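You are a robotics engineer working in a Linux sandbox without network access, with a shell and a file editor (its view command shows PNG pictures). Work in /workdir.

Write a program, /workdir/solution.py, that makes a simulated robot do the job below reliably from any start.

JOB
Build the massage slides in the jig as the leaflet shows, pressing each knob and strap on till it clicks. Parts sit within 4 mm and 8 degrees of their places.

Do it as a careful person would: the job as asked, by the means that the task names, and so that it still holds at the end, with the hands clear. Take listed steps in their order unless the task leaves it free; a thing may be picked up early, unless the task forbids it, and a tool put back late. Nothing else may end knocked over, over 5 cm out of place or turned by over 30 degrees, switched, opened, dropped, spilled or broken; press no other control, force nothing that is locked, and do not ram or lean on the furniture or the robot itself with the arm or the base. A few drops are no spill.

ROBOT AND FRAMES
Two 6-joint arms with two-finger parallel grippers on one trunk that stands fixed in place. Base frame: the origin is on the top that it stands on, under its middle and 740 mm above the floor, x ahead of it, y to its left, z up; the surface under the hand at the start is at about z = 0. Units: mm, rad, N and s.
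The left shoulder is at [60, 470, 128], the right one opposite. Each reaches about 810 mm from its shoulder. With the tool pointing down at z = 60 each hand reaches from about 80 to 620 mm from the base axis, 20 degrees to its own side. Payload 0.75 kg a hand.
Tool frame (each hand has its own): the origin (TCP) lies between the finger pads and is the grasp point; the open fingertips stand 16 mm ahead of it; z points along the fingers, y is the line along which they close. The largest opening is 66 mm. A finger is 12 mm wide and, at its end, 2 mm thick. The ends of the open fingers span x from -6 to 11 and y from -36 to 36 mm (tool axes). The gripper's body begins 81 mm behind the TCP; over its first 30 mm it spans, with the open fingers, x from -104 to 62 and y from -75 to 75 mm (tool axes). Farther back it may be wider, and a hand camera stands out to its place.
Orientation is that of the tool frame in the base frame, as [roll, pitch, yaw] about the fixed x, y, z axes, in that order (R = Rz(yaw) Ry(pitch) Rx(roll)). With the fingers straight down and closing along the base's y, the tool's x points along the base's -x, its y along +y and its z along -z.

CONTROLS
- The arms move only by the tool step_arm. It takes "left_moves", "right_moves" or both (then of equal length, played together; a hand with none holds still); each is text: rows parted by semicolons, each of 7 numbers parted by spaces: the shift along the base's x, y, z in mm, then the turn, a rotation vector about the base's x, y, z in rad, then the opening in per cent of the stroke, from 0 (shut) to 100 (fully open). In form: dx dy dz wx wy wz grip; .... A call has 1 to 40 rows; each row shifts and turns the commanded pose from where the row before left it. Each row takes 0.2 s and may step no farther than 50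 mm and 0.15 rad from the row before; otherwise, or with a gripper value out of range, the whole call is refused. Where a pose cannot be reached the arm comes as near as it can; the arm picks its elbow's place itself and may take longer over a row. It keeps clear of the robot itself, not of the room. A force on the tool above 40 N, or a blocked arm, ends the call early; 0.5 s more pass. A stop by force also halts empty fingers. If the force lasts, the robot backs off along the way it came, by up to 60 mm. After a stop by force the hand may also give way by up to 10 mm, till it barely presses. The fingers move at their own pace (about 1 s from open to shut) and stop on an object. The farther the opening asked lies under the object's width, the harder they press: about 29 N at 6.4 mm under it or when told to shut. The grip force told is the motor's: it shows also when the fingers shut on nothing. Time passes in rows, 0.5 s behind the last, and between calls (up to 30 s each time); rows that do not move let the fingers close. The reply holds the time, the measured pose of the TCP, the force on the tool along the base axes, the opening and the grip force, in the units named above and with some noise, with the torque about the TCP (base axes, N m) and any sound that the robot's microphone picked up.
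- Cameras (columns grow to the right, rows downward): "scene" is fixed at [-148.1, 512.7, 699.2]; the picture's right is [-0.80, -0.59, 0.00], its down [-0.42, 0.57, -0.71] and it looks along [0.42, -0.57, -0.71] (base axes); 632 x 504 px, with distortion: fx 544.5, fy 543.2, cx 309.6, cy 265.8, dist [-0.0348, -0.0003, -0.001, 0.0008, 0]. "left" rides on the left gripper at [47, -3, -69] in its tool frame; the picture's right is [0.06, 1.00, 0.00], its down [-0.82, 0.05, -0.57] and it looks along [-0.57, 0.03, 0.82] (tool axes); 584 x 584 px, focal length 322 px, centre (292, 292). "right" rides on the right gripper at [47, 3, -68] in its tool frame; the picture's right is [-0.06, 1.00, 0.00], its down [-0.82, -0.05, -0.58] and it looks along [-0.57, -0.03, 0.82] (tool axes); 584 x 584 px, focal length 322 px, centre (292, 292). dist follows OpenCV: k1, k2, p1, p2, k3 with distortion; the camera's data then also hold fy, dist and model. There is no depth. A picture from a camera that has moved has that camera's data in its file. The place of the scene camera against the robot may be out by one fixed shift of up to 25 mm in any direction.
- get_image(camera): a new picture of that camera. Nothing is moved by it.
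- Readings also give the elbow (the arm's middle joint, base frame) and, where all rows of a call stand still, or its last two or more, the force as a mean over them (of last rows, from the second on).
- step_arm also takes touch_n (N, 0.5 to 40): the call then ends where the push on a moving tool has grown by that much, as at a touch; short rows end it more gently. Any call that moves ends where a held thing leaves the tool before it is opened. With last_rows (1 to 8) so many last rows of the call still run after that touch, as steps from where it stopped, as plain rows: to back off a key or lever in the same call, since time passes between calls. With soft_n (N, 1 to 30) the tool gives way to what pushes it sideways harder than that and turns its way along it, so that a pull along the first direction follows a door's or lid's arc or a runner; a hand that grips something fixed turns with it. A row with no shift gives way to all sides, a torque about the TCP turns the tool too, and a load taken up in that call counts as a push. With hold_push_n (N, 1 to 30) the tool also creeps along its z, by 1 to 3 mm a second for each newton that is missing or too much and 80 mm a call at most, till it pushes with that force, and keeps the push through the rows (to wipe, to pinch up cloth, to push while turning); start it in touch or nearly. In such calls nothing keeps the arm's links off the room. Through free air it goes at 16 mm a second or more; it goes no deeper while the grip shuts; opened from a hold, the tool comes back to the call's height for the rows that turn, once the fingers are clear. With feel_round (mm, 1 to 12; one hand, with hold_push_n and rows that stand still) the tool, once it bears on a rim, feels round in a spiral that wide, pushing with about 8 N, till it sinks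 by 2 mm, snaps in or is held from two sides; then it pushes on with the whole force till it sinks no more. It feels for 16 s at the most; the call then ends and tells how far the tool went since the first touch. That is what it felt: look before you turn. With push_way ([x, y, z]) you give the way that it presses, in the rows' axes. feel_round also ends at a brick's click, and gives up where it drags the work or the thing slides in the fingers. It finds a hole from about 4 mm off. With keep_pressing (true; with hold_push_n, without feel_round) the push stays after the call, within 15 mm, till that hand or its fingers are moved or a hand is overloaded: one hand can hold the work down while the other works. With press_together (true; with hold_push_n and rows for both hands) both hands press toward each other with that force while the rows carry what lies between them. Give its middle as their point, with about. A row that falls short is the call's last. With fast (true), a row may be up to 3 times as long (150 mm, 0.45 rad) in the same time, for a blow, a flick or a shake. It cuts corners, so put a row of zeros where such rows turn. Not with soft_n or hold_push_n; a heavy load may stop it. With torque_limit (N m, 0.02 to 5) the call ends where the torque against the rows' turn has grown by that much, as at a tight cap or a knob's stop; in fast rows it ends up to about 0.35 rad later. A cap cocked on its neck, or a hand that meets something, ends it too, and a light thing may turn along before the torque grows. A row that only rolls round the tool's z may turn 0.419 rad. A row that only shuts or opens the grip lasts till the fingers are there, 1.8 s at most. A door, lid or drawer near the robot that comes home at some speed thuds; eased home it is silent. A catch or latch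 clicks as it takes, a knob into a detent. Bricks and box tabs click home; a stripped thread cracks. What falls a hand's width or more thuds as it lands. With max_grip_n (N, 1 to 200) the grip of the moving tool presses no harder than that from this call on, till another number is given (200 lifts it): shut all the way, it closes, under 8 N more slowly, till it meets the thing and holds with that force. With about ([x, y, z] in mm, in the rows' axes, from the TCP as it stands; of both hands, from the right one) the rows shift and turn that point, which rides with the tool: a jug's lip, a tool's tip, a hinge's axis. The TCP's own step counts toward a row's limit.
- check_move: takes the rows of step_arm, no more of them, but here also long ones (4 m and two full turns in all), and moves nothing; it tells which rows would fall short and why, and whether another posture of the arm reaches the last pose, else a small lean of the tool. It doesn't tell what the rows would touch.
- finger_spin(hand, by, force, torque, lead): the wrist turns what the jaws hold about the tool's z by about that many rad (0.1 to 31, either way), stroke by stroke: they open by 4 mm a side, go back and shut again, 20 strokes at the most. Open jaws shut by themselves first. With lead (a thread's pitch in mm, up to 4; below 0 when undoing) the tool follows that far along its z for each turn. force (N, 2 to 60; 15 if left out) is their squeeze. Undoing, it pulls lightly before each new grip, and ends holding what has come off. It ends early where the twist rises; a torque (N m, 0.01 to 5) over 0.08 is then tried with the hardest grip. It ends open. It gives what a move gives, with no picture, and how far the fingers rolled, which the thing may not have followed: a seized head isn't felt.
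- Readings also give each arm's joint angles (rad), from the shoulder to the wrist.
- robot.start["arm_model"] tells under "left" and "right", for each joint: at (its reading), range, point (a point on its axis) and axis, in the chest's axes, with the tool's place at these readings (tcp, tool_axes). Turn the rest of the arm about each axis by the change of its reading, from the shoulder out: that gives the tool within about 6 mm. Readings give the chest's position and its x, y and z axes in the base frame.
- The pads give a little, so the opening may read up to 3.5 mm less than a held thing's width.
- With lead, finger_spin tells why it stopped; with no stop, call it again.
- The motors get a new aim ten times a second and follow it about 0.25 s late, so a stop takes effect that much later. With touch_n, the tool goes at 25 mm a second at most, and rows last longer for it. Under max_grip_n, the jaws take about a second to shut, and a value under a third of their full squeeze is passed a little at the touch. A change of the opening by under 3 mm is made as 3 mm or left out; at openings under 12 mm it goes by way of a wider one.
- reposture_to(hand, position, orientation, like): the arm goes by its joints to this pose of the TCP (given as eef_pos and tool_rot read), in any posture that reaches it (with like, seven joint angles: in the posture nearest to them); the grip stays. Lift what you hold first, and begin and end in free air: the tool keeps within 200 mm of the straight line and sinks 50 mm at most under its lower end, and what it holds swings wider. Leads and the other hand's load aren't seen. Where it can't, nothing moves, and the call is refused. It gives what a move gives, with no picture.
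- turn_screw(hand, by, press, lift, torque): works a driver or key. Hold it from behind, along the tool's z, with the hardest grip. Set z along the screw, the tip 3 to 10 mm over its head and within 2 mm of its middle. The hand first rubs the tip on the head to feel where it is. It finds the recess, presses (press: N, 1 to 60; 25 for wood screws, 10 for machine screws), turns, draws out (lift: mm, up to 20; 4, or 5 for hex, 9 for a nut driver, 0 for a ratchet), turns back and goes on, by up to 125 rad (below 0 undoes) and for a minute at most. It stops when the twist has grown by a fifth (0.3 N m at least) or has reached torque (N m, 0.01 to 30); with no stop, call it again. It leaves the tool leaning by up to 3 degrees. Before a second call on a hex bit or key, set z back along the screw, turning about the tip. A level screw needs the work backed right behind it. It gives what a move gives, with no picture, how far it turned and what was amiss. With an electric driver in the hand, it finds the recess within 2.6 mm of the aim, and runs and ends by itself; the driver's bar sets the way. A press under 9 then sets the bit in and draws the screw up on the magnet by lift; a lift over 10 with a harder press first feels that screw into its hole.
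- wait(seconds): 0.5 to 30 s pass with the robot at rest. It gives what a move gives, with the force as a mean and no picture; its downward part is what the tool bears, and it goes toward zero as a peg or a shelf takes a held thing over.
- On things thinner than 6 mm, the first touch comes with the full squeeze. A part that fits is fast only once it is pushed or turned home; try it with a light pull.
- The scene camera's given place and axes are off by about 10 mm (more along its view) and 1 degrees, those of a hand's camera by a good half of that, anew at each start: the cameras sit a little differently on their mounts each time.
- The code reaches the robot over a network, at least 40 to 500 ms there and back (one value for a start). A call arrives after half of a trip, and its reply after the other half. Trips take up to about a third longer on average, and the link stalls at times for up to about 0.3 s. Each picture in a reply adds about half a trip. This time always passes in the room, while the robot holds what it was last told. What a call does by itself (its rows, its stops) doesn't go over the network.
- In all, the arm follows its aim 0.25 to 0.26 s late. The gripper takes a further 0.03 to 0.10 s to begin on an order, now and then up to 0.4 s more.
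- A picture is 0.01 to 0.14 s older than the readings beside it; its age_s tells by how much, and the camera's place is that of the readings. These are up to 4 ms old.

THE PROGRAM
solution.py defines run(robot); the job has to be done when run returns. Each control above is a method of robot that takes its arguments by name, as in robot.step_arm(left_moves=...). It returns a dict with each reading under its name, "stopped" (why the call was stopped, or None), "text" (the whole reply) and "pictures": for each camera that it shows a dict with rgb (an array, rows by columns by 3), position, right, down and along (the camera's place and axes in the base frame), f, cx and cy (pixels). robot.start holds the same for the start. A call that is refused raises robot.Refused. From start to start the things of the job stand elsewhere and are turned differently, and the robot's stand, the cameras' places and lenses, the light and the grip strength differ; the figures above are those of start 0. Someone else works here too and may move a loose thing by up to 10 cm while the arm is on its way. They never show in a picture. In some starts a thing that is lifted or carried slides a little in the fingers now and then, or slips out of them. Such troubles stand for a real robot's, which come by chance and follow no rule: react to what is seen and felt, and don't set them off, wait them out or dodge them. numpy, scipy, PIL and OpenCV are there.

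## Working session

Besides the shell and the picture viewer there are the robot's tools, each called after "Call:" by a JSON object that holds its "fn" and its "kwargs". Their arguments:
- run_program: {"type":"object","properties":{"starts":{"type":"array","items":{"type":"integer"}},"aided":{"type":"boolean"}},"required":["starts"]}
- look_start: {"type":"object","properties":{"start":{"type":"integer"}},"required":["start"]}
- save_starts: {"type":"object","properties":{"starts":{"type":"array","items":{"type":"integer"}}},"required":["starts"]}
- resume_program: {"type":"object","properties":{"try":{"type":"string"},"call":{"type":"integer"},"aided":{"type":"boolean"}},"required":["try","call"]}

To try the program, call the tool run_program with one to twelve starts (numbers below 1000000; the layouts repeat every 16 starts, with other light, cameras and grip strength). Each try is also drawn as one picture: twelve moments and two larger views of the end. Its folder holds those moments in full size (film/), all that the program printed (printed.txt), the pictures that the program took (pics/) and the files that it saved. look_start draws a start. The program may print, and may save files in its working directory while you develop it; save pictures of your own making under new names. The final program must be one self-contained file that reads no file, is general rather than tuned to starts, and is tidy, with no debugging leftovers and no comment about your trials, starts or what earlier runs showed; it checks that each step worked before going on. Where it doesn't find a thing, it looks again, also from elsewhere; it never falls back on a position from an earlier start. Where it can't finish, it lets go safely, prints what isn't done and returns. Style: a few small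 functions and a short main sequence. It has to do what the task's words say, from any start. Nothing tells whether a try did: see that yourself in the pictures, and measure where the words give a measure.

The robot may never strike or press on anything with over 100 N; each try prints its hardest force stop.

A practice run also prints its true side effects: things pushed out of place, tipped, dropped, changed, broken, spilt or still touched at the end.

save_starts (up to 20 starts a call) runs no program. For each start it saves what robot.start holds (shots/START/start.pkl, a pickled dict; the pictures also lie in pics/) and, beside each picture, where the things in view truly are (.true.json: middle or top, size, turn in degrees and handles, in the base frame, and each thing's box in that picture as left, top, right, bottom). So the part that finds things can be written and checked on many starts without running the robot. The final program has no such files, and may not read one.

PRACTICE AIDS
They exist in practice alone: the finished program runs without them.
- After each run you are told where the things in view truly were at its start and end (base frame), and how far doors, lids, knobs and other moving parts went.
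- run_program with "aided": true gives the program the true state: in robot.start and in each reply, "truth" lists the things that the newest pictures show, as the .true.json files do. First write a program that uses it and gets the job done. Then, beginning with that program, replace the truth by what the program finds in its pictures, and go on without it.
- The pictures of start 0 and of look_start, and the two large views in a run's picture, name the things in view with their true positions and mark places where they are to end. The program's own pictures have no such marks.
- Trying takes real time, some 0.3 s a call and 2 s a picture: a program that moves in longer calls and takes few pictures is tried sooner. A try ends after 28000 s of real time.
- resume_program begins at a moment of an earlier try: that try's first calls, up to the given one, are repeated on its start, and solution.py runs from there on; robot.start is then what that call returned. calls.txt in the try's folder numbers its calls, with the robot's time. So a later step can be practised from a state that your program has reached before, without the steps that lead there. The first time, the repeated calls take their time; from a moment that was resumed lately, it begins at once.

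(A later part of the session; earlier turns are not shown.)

```bash
cd /workdir; cat src/kinds.py
```

```text
# A Rest holds poses in which a loose part may lie on a level, the pattern that they show, and the turns to try.
# A Grip is a tool pose in the part's frame, with the width held, the opening to come with, a cost, the axis along
# which the part is squashed by it (if any), whether the part can be put in its place by it, and the cosine of the
# largest angle by which the tool may lean in it.
# A Kind tells how many of a part there are, how it looks (solid, marks, rests; the grid to search on, the share of
# marks that must agree, how far a fit may turn it), what room it takes (blocks, balls) and how it is handled
# (symmetries, grips, the heights over its place from which to look, and the one at which it begins to go in).
Rest = namedtuple('Rest', 'poses probes yaws')
Grip = namedtuple('Grip', 'pose width opening cost squashes final steep', defaults=(None, True, 0.5))
Kind = namedtuple('Kind', 'name count solid marks rests cell least sway blocks balls symmetries grips hovers entry',
                  defaults=(None,) * 5)


def turns(count, span=2 * np.pi):
    return np.arange(count) * span / count


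def fingertips_at(point, R):
    return frame(point, R) @ frame((-2.5, 0, -16))


def sole_kind(foot):
    slots = joined([along_loop(box_loop(s * SLOT_X, SLOT_Y, SLOT_HALF), 2.5) for s in (-1, 1)])
    rings = joined([circle(x * MIRROR[foot], y, RING_RADIUS[colour]) for x, y, colour in PEGS])
    lines = joined([along_loop(sole_loop(foot), 3), rings])
    edge = along_loop(sole_loop(foot, 2.7, -1), 3)

    def marks(shot, T, rough=False):
        if rough:
            return [(*far_side(shot, T, *edge), WARM, False), (*slots, DARK, False)]
        return [(*lines, BRIGHT, True), (*slots, DARK, False)]

    probes = [('tan', sole_loop(foot, -4), 2), ('tan', sole_loop(foot, 14), -2), ('tan', slots[0] * (0.97, 1, 1), -0.5),
              ('tan', rings[0], 0.5)]
    grips = [Grip(fingertips_at((0.5 * MIRROR[foot], -42, -12 + 5 * abs(lean)), tool_down(way * np.pi / 2, lean)),
                  57.5, FULL_OPENING, 6 * abs(lean) + 0.5 * (way < 0), X) for way in (1, -1) for lean in (0, -0.25, -0.5)]
    grips += [Grip(fingertips_at((0.7 * MIRROR[foot], -30, -14 + 5 * abs(lean)), tool_down(way * np.pi / 2, lean)),
                   60, FULL_OPENING, 1 + 3 * abs(lean), X, False) for way in (1, -1) for lean in (-0.65, -0.35, 0.3, 0.55)]
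    balls = [(x, y, -10, r) for x, y, r in ((0, -105, 16), (-18, -85, 13), (18, -85, 13), (0, -30, 13), (-33, 25, 13),
                                            (33, 25, 13), (-33, 75, 13), (33, 75, 13), (0, 108, 13))]
    rest = Rest([frame((0, 0, SOLE_HEIGHT))], [(t, moved(p, z=SOLE_HEIGHT), w) for t, p, w in probes], turns(72))
    solid = Solid([sole_loop(foot, 2.8, z) * (width, 1, 1) for width, z in ((0, 0), (1, 0), (1, -SOLE_HEIGHT), (0, -SOLE_HEIGHT))])
    return Kind(foot + ' sole', 1, solid, marks, [rest], 4, 0.7, 0.1, SOLE_BLOCKS, balls,
                frame()[None], grips, (70, 14), 7)


def knob_kind(colour, count, radius, height):
    dome = np.linspace(0, np.pi / 2, 5)
    profile = [(0, 0), (radius - 0.8, 0), (radius, 0.8),
               *zip(radius * np.cos(dome) ** 1.1, height * (0.63 + 0.37 * np.sin(dome) ** 1.1))]
    solid = Solid([moved(circle(0, 0, r, 20)[0], z=z) for r, z in profile], radius / 8)
    hole, around = circle(0, 0, 2.8, 80)

    def marks(shot, T, rough=False):
        """The outline, and the hole if it shows. Seen steeply, a coloured wall mirrors the ground and hides its foot."""
        steepness = (inv(T) @ shot.pose)[2, 3] / norm(shot.pose[:3, 3] - T[:3, 3])
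        pts, tangents = solid.contour(shot, T)
        shows = (pts[:, 2] > 2) | (steepness < 0.925 or colour == 'white')
        return [(pts[shows], tangents[shows], ANY_CHANGE, False)] + [(hole, -around, DARK, False)] * int(steepness < -0.4)

    probes = [(colour, moved(circle(0, 0, 0.55 * radius)[0], z=0.8 * height), 1),
              (colour, moved(circle(0, 0, radius + 6)[0], z=0.5 * height), -1)]
    on_its_side = frame((0, 0, radius), rot(Z, turns(12)) @ rot(Y, np.pi / 2)) @ frame((0, 0, -height / 2))
    rest = Rest([frame(), frame((0, 0, height), rot(X, np.pi)), *on_its_side], probes, [0])
    grips = [Grip(fingertips_at((0, 0, 3.2 + 5 * abs(lean)), tool_down(0, lean)), 2 * radius, 2 * radius + 13,
                  25 * lean ** 2) for lean in (0, -0.2, -0.4)]
    grips += [Grip(fingertips_at((0, 0, z), tool_down(0, lean)) @ frame((0, 0, deep)), 2 * radius, 2 * radius + 13, 1,
                   final=False) for lean, z, deep in ((-0.92, 6, 0), (0.62, 5.5, 0), (np.pi / 2, 5.5, 4), (-np.pi / 2, 5.5, 4),
                                                      (np.pi - 0.92, 6, 2), (np.pi + 0.62, 6, 2), (np.pi, 8, 0))]
    return Kind(colour + ' knob', count, solid, marks, [rest], 2, 0.7 if colour == 'white' else 0.55, 1e-4,
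                [((-radius + 1, -radius + 1, 0), (radius - 1, radius - 1, height))], [(0, 0, height / 2, radius)],
                frame(R=rot(Z, turns(24))), grips, (28, 12), 7)


# A strap as it stands in a sole: its tabs reach down from the origin, which lies in the sole's top face.
TAB_LENGTH, STRAP_HALF, STRAP_TOP = 13.0, 25.8, 56.0
ARCH = np.array([(37.3, 0), (37.0, 12.9), (36.0, 23.0), (34.1, 31.3), (31.4, 37.8), (28.2, 43.1), (24.4, 47.0),
                 (20.3, 49.9), (15.3, 52.0), (9.1, 53.3), (0, 53.7)])
ARCH = np.vstack([ARCH, ARCH[-2::-1] * (-1, 1)])


def strap_kind():
    d = np.gradient(ARCH, axis=0)
    outward = d[:, ::-1] * (1, -1) / norm(d)[:, None]
    tab = [(36.5, z, 1, 0, thick, wide) for z, thick, wide in ((-13, 0, 0), (-13, 1.6, 19), (-11.5, 1.9, 19.35), (0, 1.9, 19.35))]
    cuts = (tab + [(*p, *n, 2.3, STRAP_HALF) for p, n in zip(ARCH, outward)]
            + [(-x, z, -1, 0, thick, wide) for x, z, _, _, thick, wide in tab[::-1]])
    solid = Solid([[(x + i * thick * nx, j * wide, z + i * thick * nz) for i, j in ((1, 1), (1, -1), (-1, -1), (-1, 1))]
                   for x, z, nx, nz, thick, wide in cuts])

    def wall(grow, y):
        p = np.vstack([ARCH + grow * outward] + [[(s * (36.5 + grow), z)] for s in (-1, 1) for z in (-10, -4, 6)])
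        return np.insert(p, 1, y, axis=1)

    def across(x, z, half):
        return np.array([(s * x, y, z) for s in (-1, 1) for y in np.linspace(-half, half, 7)])

    lying = frame((0, 22, STRAP_HALF), rot(X, np.pi / 2))
    standing, overturned = frame((0, 0, TAB_LENGTH)), frame((0, 0, STRAP_TOP), rot(X, np.pi))
    mouth = np.array([(x, 0, z) for x in (-15, 0, 15) for z in (-25, -10, 5, 20)])
    upright = ([(across(x, z, 20), 1) for x, z in ((36, -6), (36, 25), (22, 50), (7, 54))]
               + [(along_loop(box_loop(0, 0, (55, 42), z), 10)[0], -1.5) for z in (-13, 50)])
    shows = [(lying, [(wall(0, y), 1) for y in (-20, 0, 22)] + [(wall(16, y), -0.8) for y in (-26, 26)]
              + [(moved(mouth, y=y), -0.5) for y in (-26, 26)], turns(36)),
             (standing, upright, turns(18, np.pi)), (overturned, upright, turns(18, np.pi))]
    rests = [Rest([T], [('dark', apply(T, p), w) for p, w in probes], yaws) for T, probes, yaws in shows]

    grips = [Grip(fingertips_at((0, 0, 44 + 5 * abs(lean)), tool_down(0, lean)), 2 * STRAP_HALF, FULL_OPENING,
                  12 * lean ** 2, Y) for lean in (0, -0.2, -0.4)]
    edge_on = rot(X, -np.pi / 2)
    for i, way, lean in product((1, 3, 6, 10, 14, 17, 19), (1, -1), (0, -0.35, -0.7)):
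        along = np.arctan2(-d[i, 1] * way, d[i, 0] * way)
        pose = fingertips_at((ARCH[i, 0], 18, ARCH[i, 1]), edge_on @ tool_down(along, lean)) @ frame((0, 0, 7))
        grips.append(Grip(pose, 4.6, 30, 1 + 2 * abs(lean), final=False, steep=0.7))
    for (way, z), side, lean in product(((-1, 2), (1, 12)), (-1, 1), (-0.9, -0.75, 0.6, 0.75)):
        R = edge_on @ tool_down(way * np.sign(lean) * np.pi / 2, lean)
        grips.append(Grip(fingertips_at((37.1 * side, 11, z), R), 4.6, 24, 1, final=False))
    balls = [(x, y, z, 12) for x, z in ((-33, -1), (33, -1), (-23, 40), (23, 40)) for y in (-14, 14)]
    return Kind('strap', 2, solid, lambda shot, T, rough=False: [(*solid.contour(shot, T), DARK, False)], rests, 3, 0.87, 0.015,
                [((-40, -26, -TAB_LENGTH), (40, 26, STRAP_TOP))], balls, frame(R=rot(Z, turns(2))), grips, (32, 18), TAB_LENGTH)


def tray_kind(half=(108, 61), floor=4.0):
    probes = [('tray', along_loop(box_loop(0, 0, np.add(half, grow), floor), 6)[0], weight)
              for grow, weight in ((-9, 1), (9, -1))]
    edge = along_loop(box_loop(0, 0, half, 2), 5)
    corners = box_loop(0, 0, np.subtract(half, 1))
    blocks = [((-half[0], -half[1], -floor), (*half, 0))]
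    blocks += [np.sort(ends, 0) + ((-1, -1, 0), (1, 1, 3)) for ends in zip(corners, np.roll(corners, 1, 0))]
    return Kind('tray', 2, slab(*blocks[0]), lambda shot, T, rough=False: [(*far_side(shot, T, *edge), DARK, False)],
                [Rest([frame((0, 0, floor))], probes, turns(36, np.pi))], 5, 0.5, 1e-4, blocks)


def slab(low, high):
    middle, half = np.add(low, high) / 2, np.subtract(high, low) / 2
    return Solid([box_loop(*middle[:2], half[:2] * k, z) for k, z in ((0, low[2]), (1, low[2]), (1, high[2]), (0, high[2]))])


SLOTS = [slab((x - SLOT_HALF[0], SLOT_Y - SLOT_HALF[1], -1), (x + SLOT_HALF[0], SLOT_Y + SLOT_HALF[1], 0))
         for x in (-SLOT_X, SLOT_X)]
ARM_FOOT = Solid([moved(circle(0, 0, r, 8)[0], z=z) for r, z in ((0, 0), (115, 0), (115, 25), (70, 30), (70, 150), (0, 150))])
SOLES = {foot: sole_kind(foot) for foot in MIRROR}
KNOBS = {'red': knob_kind('red', 6, 11.8, 16.3), 'green': knob_kind('green', 6, 9.85, 14.6),
         'white': knob_kind('white', 4, 8.15, 14.1)}
STRAP, TRAY = strap_kind(), tray_kind()
PARTS = [*SOLES.values(), *KNOBS.values(), STRAP]
JIG = Kind('jig', 1, None, jig_marks, None, 5, 0.6, 0.02, JIG_BLOCKS)
LEAFLET = Kind('leaflet', 1, slab((-215, 0, -2), (215, 305, 0)), None, None, 5, 0.7, 0, [((-215, -150, -220), (215, 310, 0))])


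def is_knob(kind):
    return kind in KNOBS.values()


def is_sole(kind):
    return kind in SOLES.values()


def refit(shot, kind, T, shift=8.0):
    """The pose of a resting part that is thought to lie about at T."""
    reach = float(np.clip(shift * shot.f / norm(shot.pose[:3, 3] - T[:3, 3]), 4, 25))
    spin, rise = 0.1, 2 + 60 * kind.sway if kind.sway > 1e-3 else 0.2
    rough = fit(shot, T, lambda s, P: kind.marks(s, P, True), (shift, shift, min(rise, 1.5), 1e-3, 1e-3, spin),
                (reach, reach, reach / 2, 4))
    return fit(shot, rough.pose, kind.marks, (shift, shift, rise, kind.sway, kind.sway, spin), (5, 4, 3, 2))


def agrees(found, kind):
    return found.share > kind.least and found.count > 25


def likelihood(found):
    """A fit's merit against others in the same place: many marks tell of a hole; in doubt, a part is upright."""
    return found.share + max(0, found.count - 90) / 100 + 0.05 * (found.pose[2, 2] > 0.5)


def centre_of(kind, T):
    return apply(T, np.mean(kind.blocks[0], 0))


def candidates(shot, kind, near, spread, level, count, least):
    """Places where a picture may show a part of that kind on a level; for each, the poses that it may have."""
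    for rest in kind.rests:
        probes = [(tone, moved(pts, z=level), weight) for tone, pts, weight in rest.probes]
        for score, T in search([shot], probes, near, spread, rest.yaws, kind.cell, count):
            if score > least:
                yield raised(T, level) @ rest.poses


def spot(shot, kind, near, spread, level=0.0):
    """Fits of the parts of a kind that a picture shows around a place, the best first."""
    found = [max((refit(shot, kind, T) for T in poses), key=likelihood)
             for poses in candidates(shot, kind, near, spread, level, kind.count, 0.4)]
    return sorted((f for f in found if agrees(f, kind)), key=likelihood, reverse=True)


def spot_propped(shot, kind, near, spread):
    """Fits of a sole or strap that lies askew on other things, each begun from many scattered poses."""
    def loose_fit(T, reaches):
        return fit(shot, T, kind.marks, (10, 10, 10, 0.15, 0.15, 0.1), reaches)

    size, found = np.max(kind.blocks), []
    x = np.random.default_rng(0).normal(size=(40, 6)) * (size / 12, size / 12, 3, 9 / size, 9 / size, 0.05)
    x[1::2, 5] += np.pi * (kind is not STRAP)
    for T, in candidates(shot, kind, near, spread, 12, 2, 0.3):
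        centre = centre_of(kind, T)
        starts = frame(centre + x[:, :3], rot(Z, x[:, 5]) @ turn(x[:, 3:] * (1, 1, 0))) @ frame(-centre) @ T
        best = max((loose_fit(S, (16, 12, 10, 8, 6, 5, 4, 3, 2)) for S in starts), key=likelihood)
        found.append(loose_fit(best.pose, (8, 6, 5, 4, 3, 2)))
    return [f for f in found if agrees(f, kind)]


PADS = frame((2.5, 0, 11))
SHIFTS = [frame(p) for p in ((0, 0, 0), (5, 0, 0), (-5, 0, 0), (0, 0, 5))]
PIVOTS = [PADS @ frame(R=rot(Y, a)) @ inv(PADS) for a in np.arange(-7, 8) * 0.07]


def fit_held(view, kind, grip, held, leeway, reaches):
    """How well a part that sits about at `held` in the tool frame fits a picture, and where it sits by that fit."""
    def marks(shot, T):
        return [(pts * scale[:3], tangents * scale[:3], *look) for pts, tangents, *look in kind.marks(shot, T * scale)]

    scale = np.ones(4)
    if grip.squashes is not None and view.opening < 0.85 * grip.width:
        scale[grip.squashes] = max(0.47, view.opening / grip.width)
    found = fit(view, view.tool @ held, marks, leeway, reaches, view.tool[:3, :3])
    inside = kind.solid.mask(view, found.pose * scale) * view.free > 0
    fill = ((view.tone('tan') > 0) == is_sole(kind))[inside].sum() / (inside.sum() + 1)
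    enough = min(1, found.count / (22 if is_knob(kind) else 50))
    return found.share * min(1, fill / 0.9) ** 3 * enough, inv(view.tool) @ found.pose


def spot_held(view, kind, grip, held, measured):
    """The best such fit of a part that may have slid in the fingers. A knob's depth in them is measured only once."""
    leeway, slides, good = (3, 3, 2.5, 0.08, 0.08, 0.08), [a @ b for a, b in product(SHIFTS, PIVOTS)], 0.92
    first = leeway, (16, 12, 8, 6, 5, 4, 3, 2, 2)[2 * measured:]
    if is_knob(kind):
        leeway, slides, good = (3, 1.5, 2.5, 1e-4, 1e-4, 1e-4), SHIFTS, 0.68
        first = ((3, 1.5, 0.03, 1e-4, 1e-4, 1e-4), (4, 3, 2)) if measured else (leeway, first[1])
    merit, pose = fit_held(view, kind, grip, held, *first)
    if merit > good and grip.final:
        return merit, pose
    other = max((fit_held(view, kind, grip, slide @ held, leeway, (20, 16, 12, 8, 5, 4, 3, 2)) for slide in slides),
                key=lambda f: f[0])
    LOG('  slid?', merit, other[0])
    return other if other[0] > merit + 0.08 else (merit, pose)
```

```bash
cd /workdir; cat src/world.py
```

```text
# ---------------------------------------------------------------- the bench

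SURVEY = [(170, 690, 0), (300, 660, 0), (260, 420, 0), (400, 480, -0.2), (400, 200, -0.2), (300, 170, 0), (170, 200, 0)]
UPRIGHT_YAWS = np.radians(np.arange(-130, -49, 4))
WORK_AREA = np.array([(25, -690), (720, 560)])      # x in the base frame, y counted from the jig


class Step:
    """A step of the leaflet: a part of some kind goes to a seat on a base, which is the jig or a sole."""

    def __init__(self, kind, base, seat):
        self.kind, self.base, self.seat = kind, base, frame(seat)
        self.done, self.moves, self.failures = False, 0, 0


def leaflet_steps():
    return ([Step(kind, JIG, (POCKET_X * MIRROR[foot], 0, SOLE_HEIGHT)) for foot, kind in SOLES.items()]
            + [Step(KNOBS[colour], SOLES[foot], (x * MIRROR[foot], y, 0))
               for colour, foot in product(KNOBS, SOLES) for x, y, c in PEGS if c == colour]
            + [Step(STRAP, sole, (0, SLOT_Y, 0)) for sole in SOLES.values()])


class Thing:
    """Something on the table, and where it was last seen."""

    def __init__(self, kind, pose):
        self.kind, self.pose = kind, pose

    @property
    def at(self):
        return centre_of(self.kind, self.pose)

    @property
    def boxes(self):
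        return [box(self.pose, *block) for block in self.kind.blocks]

    @property
    def upright(self):
        return self.pose[2, 2] > 0.9

    @property
    def shape(self):
        return self.kind.solid, self.pose


class Bench:
    """The two arms and all that is known about the table."""

    def __init__(self, robot):
        self.arms = [Arm(robot, side) for side in SHOULDER]
        self.jig = self.working = None
        self.steps, self.things, self.shots, self.misses = leaflet_steps(), [], [], []
        self.dice = np.random.default_rng(0)

    @property
    def to_do(self):
        return [step for step in self.steps if not step.done]

    def step_of(self, sole):
        return next(step for step in self.steps if step.kind is sole.kind)

    def place_of(self, step):
        return self.all(step.base)[0].pose @ step.seat

    def all(self, *kinds):
        """The known things of some kinds, but for the knobs and straps that are fast on a sole."""
        return [t for t in self.things if t.kind in kinds]

    def riders(self, things):
        """The knobs and straps that are fast on any of these things."""
        return [Thing(step.kind, t.pose @ step.seat) for t, step in product(things, self.steps)
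                if step.done and is_sole(step.base) and step.base is t.kind]

    def shapes(self, kinds, but=None, above=-np.inf):
        """The shapes of all things of some kinds, loose or fast, whose middle is above a height."""
        return [t.shape for t in self.things + self.riders(self.things) if t.kind in kinds and t is not but and t.at[2] > above]

    def missing(self, kinds, spare=0):
        fast = [step.kind for step in self.steps if step.done and is_sole(step.base)]
        return [kind for kind in kinds if len(self.all(kind)) + fast.count(kind) < kind.count + spare]

    def obstacles(self, but=None):
        things = [t for t in self.things if t is not but]
        return [TABLE] + [b for t in things + self.riders(things) for b in t.boxes]

    def backdrop(self, kind):
        """The shapes against which a part's outline does not show."""
        if kind is not STRAP:
            return []
        return ([(rim, self.jig.pose) for rim in RIMS] + [(ARM_FOOT, frame(p * (1, 1, 0))) for p in SHOULDER.values()]
                + [(slot, sole.pose) for slot, sole in product(SLOTS, self.all(*SOLES.values()))]
                + [t.shape for t in self.riders(self.things) if t.kind is STRAP])

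    def in_work_area(self, pts):
        p = pts[..., :2] - (0, self.jig.at[1])
        return ((p > WORK_AREA[0]) & (p < WORK_AREA[1])).all(-1)

    def levels(self, point, spread=0.0, but=None):
        """The heights of all that a small part could lie on, within some way of a point."""
        return {0} | {round(t.pose[2, 3] + high[2]) for t in self.all(JIG, TRAY, *SOLES.values()) if t is not but
                      for (_, high), (B, half) in zip(t.kind.blocks, t.boxes)
                      if (abs(apply(B, point)) < half + spread)[:2].all()}

    def is_awkward(self, thing):
        """Whether it is a knob that has fallen over, or that lies where it may be leaning on something."""
        if not is_knob(thing.kind):
            return False
        around = apply(thing.pose, moved(circle(0, 0, thing.kind.balls[0][3] + 1)[0], z=2))
        return not thing.upright or thing.pose[2, 3] > 6 or distance(around, self.obstacles(thing)).min() < 0

    def go(self, arm, goal, within=6.0, load=None):
        """Take one arm to a pose, with the other one out of its way. `load` is the part that it holds."""
        if self.working not in (None, arm):
            self.park(self.working)
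        self.working = arm
        if arm.adrift:
            arm.take_aim()
        balls = hand_balls(max(arm.opening, arm.grip))
        if load:
            carried = np.array(load.kind.balls, float)
            carried[:, :3] = apply(inv(arm.pose) @ load.pose, carried[:, :3])
            balls = np.vstack([balls, carried])
        arm.run(route(arm, goal, balls, self.obstacles(load)), within)

    def park(self, arm):
        self.go(arm, frame((280, -MIRROR[arm.side] * 620, 320), tool_down(0)), 20)
        self.working = None

    def leave(self):
        """Set down whatever is still held, right where it is, and take the hand away."""
        arm = self.working
        if arm and arm.grip == 0:
            arm.send(arm.line(arm.pose, raised(arm.pose, 18 - arm.pose[2, 3])), touch_n=6)
            arm.set_grip(FULL_OPENING)
        if arm:
            persist(self.park, arm, arm)

    def look_from(self, arm, T):
        arm.grip = FULL_OPENING
        with suppress(Trouble):
            self.go(arm, T, 12)
        return arm.look()

    def look_at(self, point, distances=(240, 300)):
        """A picture of a place, from one of the easier viewpoints."""
        choices = []
        for arm in self.arms:
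            views, lean = viewpoints(arm, point, distances, self.obstacles())
            cost = 3 * lean + abs(arm.joints(views)) @ (0, 0, 0, 1, 0, 0.4) + 0.6 * (arm is not self.working)
            choices += zip(cost + views[:, 2, 3] / 150 + self.dice.random(len(cost)), [arm] * len(cost), views)
        if choices:
            return self.look_from(*min(choices, key=lambda c: c[0])[1:])

    def collect(self, kind, sights, spare=0):
        """Add the parts of a kind that are new in some pictures. `sights` holds (picture, place, spread)."""
        fits = []
        for shot, near, spread in sights:
            view = shot.without(self.shapes([kind, LEAFLET]) + self.backdrop(kind), ['red', 'green'] * is_sole(kind))
            if is_knob(kind):
                fits += [f for level in self.levels(near, spread) for f in spot(view, kind, near, spread, level)
                         if max(self.levels(centre_of(kind, f.pose))) == level]
            else:
                fits += spot(view, kind, near, spread)
                if not fits and kind in PARTS and spread < 200:
                    fits += spot_propped(view, kind, near, spread)
        for found in sorted(fits, key=lambda f: -f.count * f.share ** 3):
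            new = Thing(kind, found.pose)
            taken = ROBOT + [b for t in self.things + self.riders(self.things) if t.kind is kind for b in t.boxes]
            doubts = sum(t.kind is kind and norm(t.at - new.at) < 15 for t in self.misses)
            if self.missing([kind], spare) and self.in_work_area(new.at) and distance(new.at, taken) > 5 and doubts < 2:
                self.things.append(new)
                LOG('  found', kind.name, new.at, 'up', new.pose[2, 2], found.share, found.count, 'truth', near_truth(new))

    def hunt(self, kinds, hints):
        """Look at the hinted places, then at ever farther ones, until no part of those kinds is missing."""
        grid = [np.array((x, y + self.jig.at[1], 0)) for x in (100, 250, 400, 550) for y in range(-600, 501, 180)]
        grid.sort(key=lambda p: norm(p - hints).min())
        for count in (4, len(grid), len(grid)):
            for point in [*hints, *hints, *grid[:count]]:
                if not self.missing(kinds):
                    return
                LOG('  hunt', [k.name for k in self.missing(kinds)], point)
                shot = self.look_at(point)
                KEEP(shot, 'hunt', self.missing(kinds)[0], frame(point))
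                for kind in self.missing([*kinds, *(t.kind for t in self.misses)]) if shot else []:
                    self.collect(kind, [(shot, point, 170)])
            self.misses = []
        if self.missing(kinds):
            raise Trouble('a %s was not found' % self.missing(kinds)[0].name)

    def lose(self, thing):
        self.things.remove(thing)
        self.misses.append(thing)

    def inspect(self, knob):
        """Find a knob and its loose neighbours anew from close above, where it shows how they lie. Gives the knob."""
        shot = self.look_at(knob.at, (150, 180, 220))
        if not shot:
            raise Trouble('a %s lies out of reach' % knob.kind.name)
        near = [t for t in self.all(*KNOBS.values()) if norm(t.at - knob.at) < 45]
        self.things = [t for t in self.things if t not in near]
        for kind in KNOBS.values():
            self.collect(kind, [(shot, knob.at, 56)], spare=1)
        self.misses += [t for t in near if self.missing([t.kind])]
        again = [t for t in self.all(knob.kind) if norm(t.at - knob.at) < 30]
        KEEP(shot, 'inspect', knob.kind, again[0].pose if again else knob.pose)
        if not again:
            raise Trouble('the %s is not where it was' % knob.kind.name)
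        return min(again, key=lambda t: norm(t.at - knob.at))

    def survey(self, height):
        """Look over the whole table with each hand's camera, and find the jig."""
        self.park(self.arms[1])
        self.shots = []
        for arm in self.arms:
            shots = [self.look_from(arm, frame((x, -MIRROR[arm.side] * y, height), tool_down(0, lean))) for x, y, lean in SURVEY]
            arm.learn_camera(shots)
            self.shots += shots
        self.find_jig()

    def recalibrate(self):
        self.jig.pose = calibrate(self.arms, self.jig.pose)
        for shot in self.shots:
            shot.develop()

    def find_jig(self):
        fits = [f for shot in self.shots for f in spot_jig(shot, (330, 0), 520)]
        if not fits:
            raise Trouble('the jig was not found')
        self.jig = Thing(JIG, max(fits, key=lambda f: f.count).pose)
        self.things = [self.jig]
        for found in fits:
            if norm(found.pose[:3, 3] - self.jig.at) < 150:
                note(found.shot, JIG, found.pose)
        for shot, kind in product(self.shots, SOLES.values()):
            for found in spot(shot, kind, *sight_of(shot)[1:]):
                note(shot, kind, found.pose, SOLE_HEIGHT)
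        self.recalibrate()

    def find_leaflet(self):
        shots = [s for s in self.shots if np.isnan([seen.level for seen in s.arm.sightings]).any()]
        score, T = search(shots, LEAFLET_PROBES, apply(self.jig.pose, (0, 220, 0)), 170, UPRIGHT_YAWS, 5)[0]
        best = max((fit(s, T, leaflet_marks, [15, 15, 3, 0.01, 0.01, 0.06], (10, 8, 5, 3, 2)) for s in shots),
                   key=lambda f: f.count * f.share)
        self.things.append(Thing(LEAFLET, (best.pose if agrees(best, LEAFLET) else T) @ LEAFLET_FACE))

    def calibrate_on(self, arm, thing, count):
        """Look at the jig or a sole from postures that differ as much as they can."""
        views, lean = viewpoints(arm, thing.at, (240, 320, 420), self.obstacles())
        q = arm.joints(views)
        easy = (abs(q[:, 5]) < 2.0) & (abs(q[:, 3]) < 0.7) & (views[:, 2, 3] < 330)
        views, q, lean = views[easy], q[easy], lean[easy]
        taken, picks = [s.q for s in arm.sightings] or [arm.q], []
        for _ in range(min(count, len(views))):
            picks.append((norm((q[:, None] - taken) * (2, 2, 2, 1.5, 1, 0.6)).min(1) - lean).argmax())
            taken.append(q[picks[-1]])
        for i in sorted(picks, key=lambda i: q[i, 5]):
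            shot = self.look_from(arm, views[i])
            self.shots.append(shot)
            for found in spot_jig(shot, thing.at, 100) if thing is self.jig else spot(shot, thing.kind, thing.at, 140):
                note(shot, thing.kind, found.pose, np.nan if thing is self.jig else SOLE_HEIGHT)
        self.recalibrate()
        LOG('calibrated', arm.side, thing.kind.name, len(picks), len(arm.sightings), self.jig.pose[:2, 3], np.degrees(arm.errors[:6]), arm.errors[6:9], np.degrees(arm.errors[9:]))

    def take_stock(self, kinds):
        """Find the large parts anew, in the pictures so far and, if need be, in more."""
        self.things = self.all(JIG, LEAFLET)
        for kind in kinds:
            self.collect(kind, [sight_of(shot) for shot in self.shots])
        self.hunt(kinds, apply(self.jig.pose, [(400, 0, 0), (-400, 0, 0)]))

    def get_to_know(self):
        persist(self.survey, 330, 290, 310)
        self.find_leaflet()
        self.take_stock(SOLES.values())
        for arm in self.arms[::-1]:
            self.calibrate_on(arm, self.jig, 5)
            self.calibrate_on(arm, min(self.all(*SOLES.values()), key=lambda t: norm(t.at - SHOULDER[arm.side])), 3)
        self.take_stock([*SOLES.values(), TRAY, STRAP])
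        self.hunt(KNOBS.values(), np.array([t.at for t in self.all(TRAY)]))

    def free_stops(self, thing):
        """Poses in which a part could be laid down on the bare table, no farther from upright than it is now."""
        kind, boxes = thing.kind, self.obstacles(thing)[1:] + ROBOT
        spots = np.array([[(x, y + self.jig.at[1], 0)] for x in range(70, 480, 40) for y in range(-520, 441, 40)])
        poses = np.concatenate([frame(spots, rot(Z, turns(min(12, len(rest.yaws))))).reshape(-1, 4, 4) @ pose
                                for rest in kind.rests for pose in rest.poses if pose[2, 2] > thing.pose[2, 2] - 0.5])
        balls = np.array(kind.balls, float)
        poses = poses[self.in_work_area(apply(poses, balls[:, :3]) - (25, 0, 0)).all(1)]
        poses = poses[clearance(poses, balls, boxes) > 22]
        return self.dice.permutation(poses)[:700]

    def plan(self, thing, goal, failures):
        """The next move of a part: straight to its goal where that is easy, else by way of the best stops."""
        ends, boxes, direct = np.array([thing.pose, goal]), self.obstacles(thing), not self.is_awkward(thing)
        hop = direct and first_hop(self.arms, thing.kind, ends, boxes, failures)
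        if not hop or hop.cost > 5:
            hop = first_hop(self.arms, thing.kind, np.vstack([ends, self.free_stops(thing)]), boxes, failures, direct)
        if not hop:
            raise Trouble('no way was found for a %s' % thing.kind.name)
        return hop


def sight_of(shot):
    """A picture with the place that it shows best, and how far round it."""
    return shot, shot.on_plane(shot.centre * (1, 0.65), 0), int(shot.pose[2, 3])


def spot_jig(shot, near, spread):
    score, T = search([shot], JIG_PROBES, near, spread, UPRIGHT_YAWS, JIG.cell)[0]
    found = score > 0.2 and fit(shot, raised(T, JIG_HEIGHT), jig_marks, [15] * 3 + [0.06] * 3, (10, 10, 6, 4, 3, 2))
    return [found] if found and found.share > 0.7 else []
```

```bash
cd /workdir; cat src/work.py src/dbg.py src/dev.py src/cfg.py
```

```text
# ---------------------------------------------------------------- handling a part

AIMS = [(0.5, 0), (1.3, 0), (0.5, 1), (0.5, -1), (-0.3, 0)]     # toward the shoulder (a push drags the hand out), and aside


class Errand:
    """One arm takes a part and brings it to its place, or to a stop on the way there."""

    def __init__(self, bench, step, thing):
        self.bench, self.step, self.thing, self.kind = bench, step, thing, thing.kind
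        self.hop = bench.plan(thing, bench.place_of(step), step.failures)
        self.arm, self.base, self.origin = self.hop.arm, bench.all(step.base)[0], thing.pose
        self.held, self.measured = None, False      # the part's pose in the tool frame, and whether a picture gave it
        self.sounds_before = len(self.arm.sounds)

    def run(self):
        shot = self.approach()
        if is_sole(self.kind) and self.lies_in_pocket(shot):
            self.step.done = True
            return
        self.take()
        if not self.hop.last:
            self.set_down(self.hop.target)
        elif is_sole(self.kind):
            self.lay_in(self.bring_over())
        else:
            self.press_on(self.bring_over())

    def find_lying(self, shot, shift):
        """Bring the part's pose up to date. Gives the shift and turn from where it was thought to be."""
        bench, thing, kind = self.bench, self.thing, self.kind
        if is_knob(kind) and not thing.upright:
            return np.zeros(6)
        shot = shot.without(bench.shapes(PARTS, thing, thing.at[2] - 12) + bench.backdrop(kind))
        found = refit(shot, kind, thing.pose, shift)
        if is_knob(kind) or not agrees(found, kind):
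            for other in spot(shot, kind, thing.at, 15, max(bench.levels(thing.at, 0, thing)))[:1]:
                found = other if likelihood(other) > likelihood(found) + 0.1 else found
        LOG('  lying', self.kind.name, found.share, found.count, gap(self.thing.pose, found.pose), 'truth', near_truth(Thing(self.kind, found.pose)))
        KEEP(shot, 'lying', self.kind, found.pose)
        if found.share < min(0.65, kind.least) or found.count < 25:
            bench.lose(thing)
            raise Trouble('the %s is not where it was' % kind.name)
        change, thing.pose = gap(thing.pose, found.pose), found.pose
        return change

    def find_held(self):
        """Take a picture, and measure in it how the part sits in the fingers, in which it may have slid."""
        shot, kind, grip = self.arm.look(), self.kind, self.hop.grip
        if not self.holds():
            raise Trouble('the %s has slipped out of the fingers' % kind.name)
        self.thing.pose = shot.tool @ self.held
        if is_knob(kind) and not grip.final:
            return shot
        view = shot.without(self.bench.backdrop(kind) + [t.shape for t in self.bench.riders([self.thing])])
        merit, held = spot_held(view, kind, grip, self.held, self.measured)
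        LOG('  held', merit, gap(self.held, held), held[:3, 3], 'open', self.arm.opening)
        KEEP(view, 'held', kind, shot.tool @ held, squash=(grip.squashes, grip.width))
        if merit > (0.55 if grip.final else 0.8):
            self.held, self.measured, self.thing.pose = held, True, shot.tool @ held
        elif grip.final:
            raise Trouble('the %s does not sit well in the fingers' % kind.name)
        return shot

    def find_base(self, shot):
        """Bring the pose of the jig or of a sole in it up to date. A sole that is not seen has to be laid in anew."""
        def near(T):
            return fit(shot, T, base.kind.marks, [3] * 3 + [0.015] * 3, (12, 8, 5, 3, 2))

        bench, base = self.bench, self.base
        shot = shot.without(bench.shapes(PARTS, base, base.at[2]))
        found = near(base.pose)
        if found.share < 0.85 and is_sole(base.kind):
            starts = [frame((x, y, 0)) @ base.pose for x, y in product((-4, 0, 4), repeat=2)]
            found = max([found, *map(near, starts)], key=lambda f: f.share * f.count)
        LOG('  base', found.share, found.count, gap(base.pose, found.pose))
        KEEP(shot, 'base', base.kind, found.pose)
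        if agrees(found, base.kind):
            base.pose = found.pose
        elif is_sole(base.kind):
            bench.step_of(base).done = False
            raise Trouble('the %s is not seen under the %s' % (base.kind.name, self.kind.name))

    def lies_in_pocket(self, shot):
        jig = fit(shot.without(self.bench.shapes(PARTS)), self.base.pose, jig_marks, [3] * 3 + [0.015] * 3, (8, 5, 3, 2))
        off = gap(jig.pose @ self.step.seat, self.thing.pose)
        LOG('  seated', jig.share, jig.count, off)
        return norm(off[:2]) < 4.5 and off[2] < 2.5 and norm(off[3:]) < 0.035

    def holds(self):
        return self.arm.grip == 0 and self.arm.opening > 0.3 * self.hop.grip.width

    def clicked(self):
        return self.arm.sounds[self.sounds_before:][-1:] == ['snap']

    def approach(self):
        """Bring the open hand near the part, and see that it is still there. Gives the picture."""
        self.arm.grip = self.hop.grip.opening
        self.bench.go(self.arm, self.thing.pose @ self.hop.local @ BACK, 3)
        shot = self.arm.look()
        change = self.find_lying(shot, 8)
        if norm(change[:3]) > 15 or norm(change[3:]) > 0.2:
            raise Trouble('the %s has been moved' % self.kind.name)
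        return shot

    def take(self):
        arm, self.origin = self.arm, self.thing.pose
        arm.move(self.origin @ self.hop.local @ frame((0, 0, -22)), 2)
        arm.move(self.origin @ self.hop.local, 1.2)
        self.held = inv(arm.pose) @ self.origin
        arm.set_grip(0)
        LOG('  gripped', arm.opening, arm.force, gap(self.origin @ self.hop.local, arm.pose))
        if not self.holds():
            raise Trouble('the fingers shut beside the %s' % self.kind.name)
        arm.move(raised(arm.pose, 40), 6)
        self.find_held()

    def carry_over(self, pose, height):
        self.thing.pose = self.arm.pose @ self.held
        self.bench.go(self.arm, raised(pose, height) @ inv(self.held), 2.5, self.thing)

    def height_over(self, pose):
        return (self.arm.pose @ self.held)[2, 3] - pose[2, 3]

    def lower(self, pose, heights):
        """Go down in short steps, each of which makes up for the error of the one before, until the part bears."""
        for height in heights:
            q = self.arm.steer(raised(pose, height) @ inv(self.held), self.held[:3, 3])
            if not self.arm.follow([q], height > self.kind.entry):
                raise Trouble('the %s was stopped on its way down' % self.kind.name)
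            LOG('   down', height, (self.arm.pose @ self.held)[:3, 3] - pose[:3, 3], self.arm.force)
            if self.height_over(pose) > height + 3 and self.arm.force[2] > 7:
                return

    def release(self):
        """Open the fingers and draw back."""
        self.thing.pose = self.arm.pose @ self.held
        self.arm.relax()
        self.arm.set_grip(self.hop.grip.opening)
        with suppress(Trouble):
            self.arm.move(self.arm.pose @ BACK, 8)

    def set_down(self, pose):
        self.carry_over(pose, 35)
        self.find_held()
        self.lower(pose, (20, 14, 10, 6, 3, 0, -3))
        self.release()
        self.find_lying(self.arm.look(), 8)

    def bring_over(self):
        """Carry the part to above its place. Gives its seat on the base, turned the way in which it is held."""
        form = inv(self.bench.place_of(self.step)) @ self.hop.target
        seat = self.step.seat @ min(self.kind.symmetries, key=lambda S: norm(gap(form, S)[3:]))
        self.carry_over(self.base.pose @ seat, self.kind.hovers[0])
        self.find_base(self.find_held())
        return seat

    def align(self, seat):
        """Hover just over the part's place and measure both in one picture. Gives the part's goal."""
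        self.arm.move(raised(self.base.pose @ seat, self.kind.hovers[1]) @ inv(self.held), 1.5)
        self.find_base(self.find_held())
        return self.base.pose @ seat

    def lay_in(self, seat):
        """Lower a sole into its pocket, and see that it lies flat in it."""
        goal = self.align(seat)
        self.lower(goal, (10, 7.5, 4, 0, -3))
        self.release()
        shot, self.thing.pose = self.arm.look(), goal
        self.find_lying(shot, 4)
        if not self.lies_in_pocket(shot):
            raise Trouble('the %s does not lie flat in its pocket' % self.kind.name)
        self.step.done = True

    def press(self, goal):
        """Lower the part and push till it clicks: firmly once it has begun to go in, else only lightly."""
        arm, entry = self.arm, self.kind.entry
        self.lower(goal, (entry + 2.5, entry + 0.5, *np.arange(entry - 2, -1.5, -2.5)))
        for _ in range(14):
            height = self.height_over(goal)
            if self.clicked() or height < -4 or norm(arm.force) > 32 or height > entry - 2.5 and arm.force[2] > 10:
                return
            if not arm.push(6):
                raise Trouble('the push on the %s was stopped' % self.kind.name)
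            LOG('   push', (arm.pose @ self.held)[:3, 3] - goal[:3, 3], arm.force)

    def press_on(self, seat):
        """Press a knob or strap on till it clicks, at a few aims in turn."""
        for inward, aside in AIMS:
            goal = self.align(seat)
            self.press(frame(rot(Z, self.arm.q[0]) @ (-inward, aside, 0)) @ goal)
            if self.clicked():
                return self.let_go()
            LOG('   rim', inward, aside)
        raise Trouble('the %s did not click' % self.kind.name)

    def let_go(self):
        """A part that has clicked on and stays on when the fingers open is done with; any other must be found anew."""
        self.release()
        if self.clicked():
            self.step.done = True
            self.bench.things.remove(self.thing)
        else:
            self.bench.lose(self.thing)

    def give_up(self, rise):
        """After trouble: lay a part that is still held, and not yet fast, back where it came from."""
        if self.arm.grip == 0:
            self.arm.set_grip(0)
            if self.clicked() or not self.holds():
                return self.let_go()
            if self.arm.adrift:
                self.arm.take_aim()
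            self.arm.move(raised(self.arm.pose, rise), 8)
            self.carry_over(self.origin, 35)
            self.lower(self.origin, (20, 15, 10, 6, 3, 0))
            self.release()


# ---------------------------------------------------------------- the job

MOST_MOVES = 30


def choose(bench, kind):
    """The loose part of a kind to move next: one that may be in the way, else the one that makes all the ways short."""
    bench.hunt([kind], np.array([bench.jig.at] + [t.at for t in bench.misses if t.kind is kind])[-1:] * (1, 1, 0))
    loose = bench.all(kind)
    for thing in filter(bench.is_awkward, loose):
        return thing
    goals = [bench.place_of(step)[:3, 3] for step in bench.to_do if step.kind is kind]
    return loose[optimize.linear_sum_assignment([[norm(t.at - goal) ** 2 for t in loose] for goal in goals])[1][0]]


def work_on(bench, step):
    """Make one move toward the end of a step."""
    step.moves += 1
    if step.moves > MOST_MOVES:
        raise Trouble('a %s could not be put in its place' % step.kind.name)
    thing, errand = choose(bench, step.kind), None
    STATE(bench, bench.steps.index(step))
    try:
        if bench.is_awkward(thing) or is_knob(thing.kind) and step.failures:
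            thing = bench.inspect(thing)
        errand = Errand(bench, step, thing)
        errand.run()
    except Trouble as why:
        print('Trying again: %s.' % why)
        LOG('TROUBLE', why)
        step.failures += 1
        if errand:
            persist(errand.give_up, 20, 40, 10)


def run(robot):
    bench = Bench(robot)
    try:
        bench.get_to_know()
        while bench.to_do:
            work_on(bench, bench.to_do[0])
        sounds = [sound for arm in bench.arms for sound in arm.sounds]
        all_fast = sounds.count('snap') - sounds.count('pop') >= len(bench.riders(bench.things))
        print('Both slides are built.' if all_fast else 'All parts are in place, but one was heard to come loose again.')
    except (Trouble, robot.Refused) as why:
        print('Stopped: %s. Not in place: %s.' % (why, ', '.join(step.kind.name for step in bench.to_do)))
    with suppress(Trouble, robot.Refused):
        bench.leave()


import pickle as _pk, time as _tm, traceback as _tb
np.set_printoptions(suppress=True, linewidth=220, precision=2)
class Logged:
    """dev only: records every call"""
    me = None
    def __init__(self, robot):
        self._r = robot; self.start = robot.start; self.Refused = robot.Refused; self.n = 0; self.truth = robot.start.get('truth'); Logged.me = self; self.last = robot.start
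    def dropped(self, k):
        if not DROP or len(k) > 1: return None
        (key, text), = k.items(); side = key.split('_')[0]; rows = text.split(';')
        if len(rows) < 2 or float(rows[0].split()[-1]) > 0 or self.last[side + '_grip_width'] < 2 or self.last[side + '_grip_width'] > 60: return None
        if not hasattr(self, 'dice') or callable(self.dice): self.dice = np.random.default_rng(int(abs(self.start['left_contact_force'][0] * 1e3 + self.start['right_eef_pos'][1] * 1e4)) + int(self.start['pictures']['left']['rgb'].sum()))
        if self.dice.random() > DROP / (1 if len(rows) >= 7 else 12): return None
        cut = self.dice.integers(1, len(rows))
        r = self._r.step_arm(**{key: ';'.join(rows[:cut] + ['0 0 0 0 0 0 0'])})
        LOG('DROP', r[side + '_eef_pos'], r[side + '_grip_width'])
        wide = min(100, (r[side + '_grip_width'] + 18) / .66)
        r = self._r.step_arm(**{key: ';'.join(['0 0 0 0 0 0 %f' % wide] * 4)})
        r = dict(self._r.step_arm(**{key: ';'.join(['0 0 0 0 0 0 0'] * 4)})); r['stopped'] = 'dropped'; self.n += 2
        return r
    def __getattr__(self, name):
        def call(**k):
            r = self.dropped(k) if name == 'step_arm' else None
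            r = r or getattr(self._r, name)(**k); self.n += 1
            if r.get('truth'): self.truth = r['truth']
            if name != 'get_image': self.last = r
            lines = [l[:200] for l in r['text'].split('\n') if l and 'joints allow' not in l and not l.startswith(('left_', 'right_', 'chest', 'clock', 'stops so far'))]
            if name == 'get_image': lines = [l for l in lines if 'heard' in l]
            if lines: LOG('   said:', lines)
            return r
        return call
_log = open('log.txt', 'w'); _t0 = _tm.time(); _kept = open('kept.pkl', 'wb')
def LOG(*a):
    print('[%d %ds]' % (Logged.me.n, _tm.time() - _t0), *[round(float(x), 2) if isinstance(x, (float, np.floating)) else x for x in a], file=_log, flush=True)
def dump(name, x):
    with open(name, 'wb') as f: _pk.dump(x, f)
def KEEP(shot, tag, kind, pose, **k):
    if shot is None: return
    a = shot.arm
    _pk.dump(dict(jpg=cv2.imencode('.jpg', shot.raw, [1, 97])[1], white=a.white.copy(), q=shot.q.copy(), side=a.side, mount=a.mount.copy(), opening=shot.opening, truth=a.robot.truth, n=a.robot.n, errors=a.errors.copy(), tag=tag, kind=kind.name, pose=pose, free=cv2.imencode('.png', shot.free)[1], **k), _kept); _kept.flush()
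def near_truth(thing):
    c = [(np.array(t['centre']) - thing.at, t['tilt']) for t in (Logged.me.truth or []) if thing.kind.name.split()[0] in t['name'] and norm(np.array(t['centre']) - thing.at) < 60]
    return min(c, key=lambda x: norm(x[0])) if c else None
_states = open('states.pkl', 'wb')
def STATE(bench, job):
    _pk.dump(dict(n=Logged.me.n, job=job, arms=[{k: v for k, v in vars(a).items() if k not in ('robot', 'sightings', 'reply')} for a in bench.arms],
                  things=[(t.kind.name, t.pose, None) for t in bench.things], steps=[(s.done, s.moves, s.failures) for s in bench.steps], working=bench.working and bench.working.side), _states); _states.flush()
def restored(robot):
    import base64, zlib
    d = _pk.loads(zlib.decompress(base64.b64decode(SAVED)))
    kinds = {k.name: k for k in [*SOLES.values(), *KNOBS.values(), STRAP, JIG, TRAY, LEAFLET]}
    init, Arm.__init__ = Arm.__init__, lambda *a: None
    bench = Bench(robot); Arm.__init__ = init
    for a, v in zip(bench.arms, d['arms']):
        vars(a).update(v); a.robot = robot; a.sightings = []
        a.sounds = v.get('sounds', []); a.reply = robot.start; a.adrift = v.get('adrift', False)
    for name, pose, placed in d['things']:
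        if placed is None or 'sole' in name: bench.things.append(Thing(kinds[name], pose))
    for i, s in enumerate(bench.steps):
        s.done, s.moves, s.failures = d['steps'][i] if 'steps' in d else (i < d['job'], 0, 0)
    bench.jig = bench.all(JIG)[0]; bench.working = {a.side: a for a in bench.arms}.get(d['working'])
    robot.n += d['n']
    return bench, d['job']
_joints = open('joints.pkl', 'wb')
def JOINTS(arm, reply, aims, rows, options):
    _pk.dump(dict(n=Logged.me.n, side=arm.side, before=arm.q.copy(), aims=np.array(aims), aim=arm.aim.copy(), q=inverse(arm.side, pose_in(reply, arm.side)), rows=rows, force=np.array(reply[arm.side + '_contact_force']), moment=reply[arm.side + '_moment'], opening=reply[arm.side + '_grip_width'], opt=bool(options), sag=arm.sag.copy(), grip=arm.grip), _joints); _joints.flush()


DROP = 0
def run(robot):
    robot = Logged(robot)
    try:
        if SAVED:
            bench, first = restored(robot)
        else:
            bench, first = Bench(robot), 0
            bench.get_to_know()
        while bench.to_do:
            step = bench.to_do[0]
            work_on(bench, step)
            if step.done: LOG('DONE', bench.steps.index(step), step.kind.name)
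        LOG('ALL DONE'); print('all done')
    except Exception as e:
        LOG(_tb.format_exc()); print(repr(e))
    bench.leave()
SKIP = ()
SAVED = None
```

```bash
cd /workdir/tmp; cat l2.sh; ./l2.sh 028_start99 222 275 | cut -c1-330 | head -90
```

```text
#!/bin/bash
# l2.sh RUN from to [grep-v]
awk -F'[][ ]' -v a=$2 -v b=$3 '$2>=a && $2<=b' ../runs/$1/log.txt | grep -v "${4:-down\|push\|base\|inf inf\|slid?}" | sed 's/np.int64//g; s/array//; s/ [0-9]*s\]/]/; s/  */ /g; s/\. / /g; s/-0 /0 /g' | cut -c1-150
[227] lying red knob 1.0 48 [ 0.1 0.17 -0.03 0 0 -0.01] truth (([ 5.52, -0.1 , -0.11]), 0)
[232] gripped 22.4 [ 0.1 -2.5 -1.2] [-0.13 -0.44 0.09 0 -0.01 0.01]
[235] said: ['stopped in row 6 (left hand): the held thing left the tool; the commanded pose is now the measured one']
[235] TROUBLE the left arm was stopped
[240] hunt ['red knob'] [100.43 88.85 0 ]
[243] found red knob [93.56 45.39 12.15] up 1.0 1.0 78 truth (([5.44, 8.61, 3.85]), 90)
[245] found red knob [93.42 54.22 15.78] up 0.0 1.0 75 truth (([ 5.58, -0.22, 0.22]), 90)
[245] plan red knob 702 cost 7.19 7.4 grip ((0), (3)) to 272 [390 136.73 0 ] 0.0
[253] gripped 22.4 [-2.3 5.1 2.7] [ 0.22 0.88 0.55 0 0 0 ]
[256] said: ['stopped in row 36 (left hand): the held thing left the tool; the commanded pose is now the measured one']
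[256] TROUBLE the left arm was stopped
[261] hunt ['red knob'] [188.15 90.41 0 ]
[264] found red knob [88.69 58.54 12.13] up 1.0 0.82 64 truth (([ 6.31, -0.54, -0.13]), 0)
[266] found red knob [88.36 58.58 12.13] up 1.0 0.97 76 truth (([ 6.64, -0.58, -0.13]), 0)
[266] plan red knob 2 cost 15.02 1.44 grip ((0), (1)) to 1 [219.47 -46.07 30.65] -91.06
[266] plan red knob 125 cost 1.61 6.92 grip ((0), (4)) to 18 [230 336.73 0 ] 0.0
[270] lying red knob 1.0 48 [ 0.72 -0.26 -0.03 0 0 -0.03] truth (([ 5.92, -0.32, -0.1 ]), 0)
```

```bash
cd /workdir/tmp; ./l2.sh 028_start97 118 165 | cut -c1-300 | head -60
```

```text
[119] gripped 44.6 [ 1.3 -0.2 5.7] [ 0.09 0.66 0.77 0 0 0 ]
[121] held 0.9 [-0.01 1.13 0.34 0 0 -0.01] [-40.35 -0.99 3.51] open 44.6
[124] held 0.94 [0 0.02 -0.12 0 0 0 ] [-40.37 -0.99 3.62] open 44.6
[131] held 0.93 [0 0.01 -0.06 0 0 0 ] [-40.38 -0.98 3.69] open 44.6
[140] lying left sole 0.96 456 [ 0.38 0.33 -0.52 0.01 0 0 ] truth (([-0.02, 2.5 , 4.45]), 0)
[140] seated 0.72 83 [ 0.39 -2.79 2.81 -0.01 0 0 ]
[140] TROUBLE the left sole does not lie flat in its pocket
[140] plan left sole 2 cost 0.77 0.77 grip ((1), (0)) to 1 [319.58 4.87 31.06] -90.09
[145] lying left sole 0.93 443 [-2.66 1.49 -0.25 -0.01 0 -0.01] truth (([-1.4 , -0.13, 4.69]), 0)
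[145] seated 0.89 114 [-1.7 1.14 -1.13 0 0.01 0 ]
[145] DONE 1 left sole
[145] plan red knob 2 cost 0.03 0.05 grip ((1), (0)) to 1 [ 225.3 -105.46 30.54] -90.0
[148] lying red knob 1.0 48 [-0.39 0.36 0.02 0 0 -0.02] truth (([ 2.65, 0.21, -0.16]), 0)
[152] gripped 23.0 [ 0.4 -0.9 5.7] [0.11 0.06 0.5 0 0 0.01]
[154] held 1.0 [ 0.02 0.06 -0.5 0 0 0 ] [ 2.59 -0.01 19.59] open 23.0
[156] held 0.88 [-0.03 -0.01 0 0 0 0 ] [ 2.62 0 19.59] open 23.0
[159] held 0.9 [-0.01 -0.02 0 0 0 0 ] [ 2.64 -0.01 19.59] open 23.0
```

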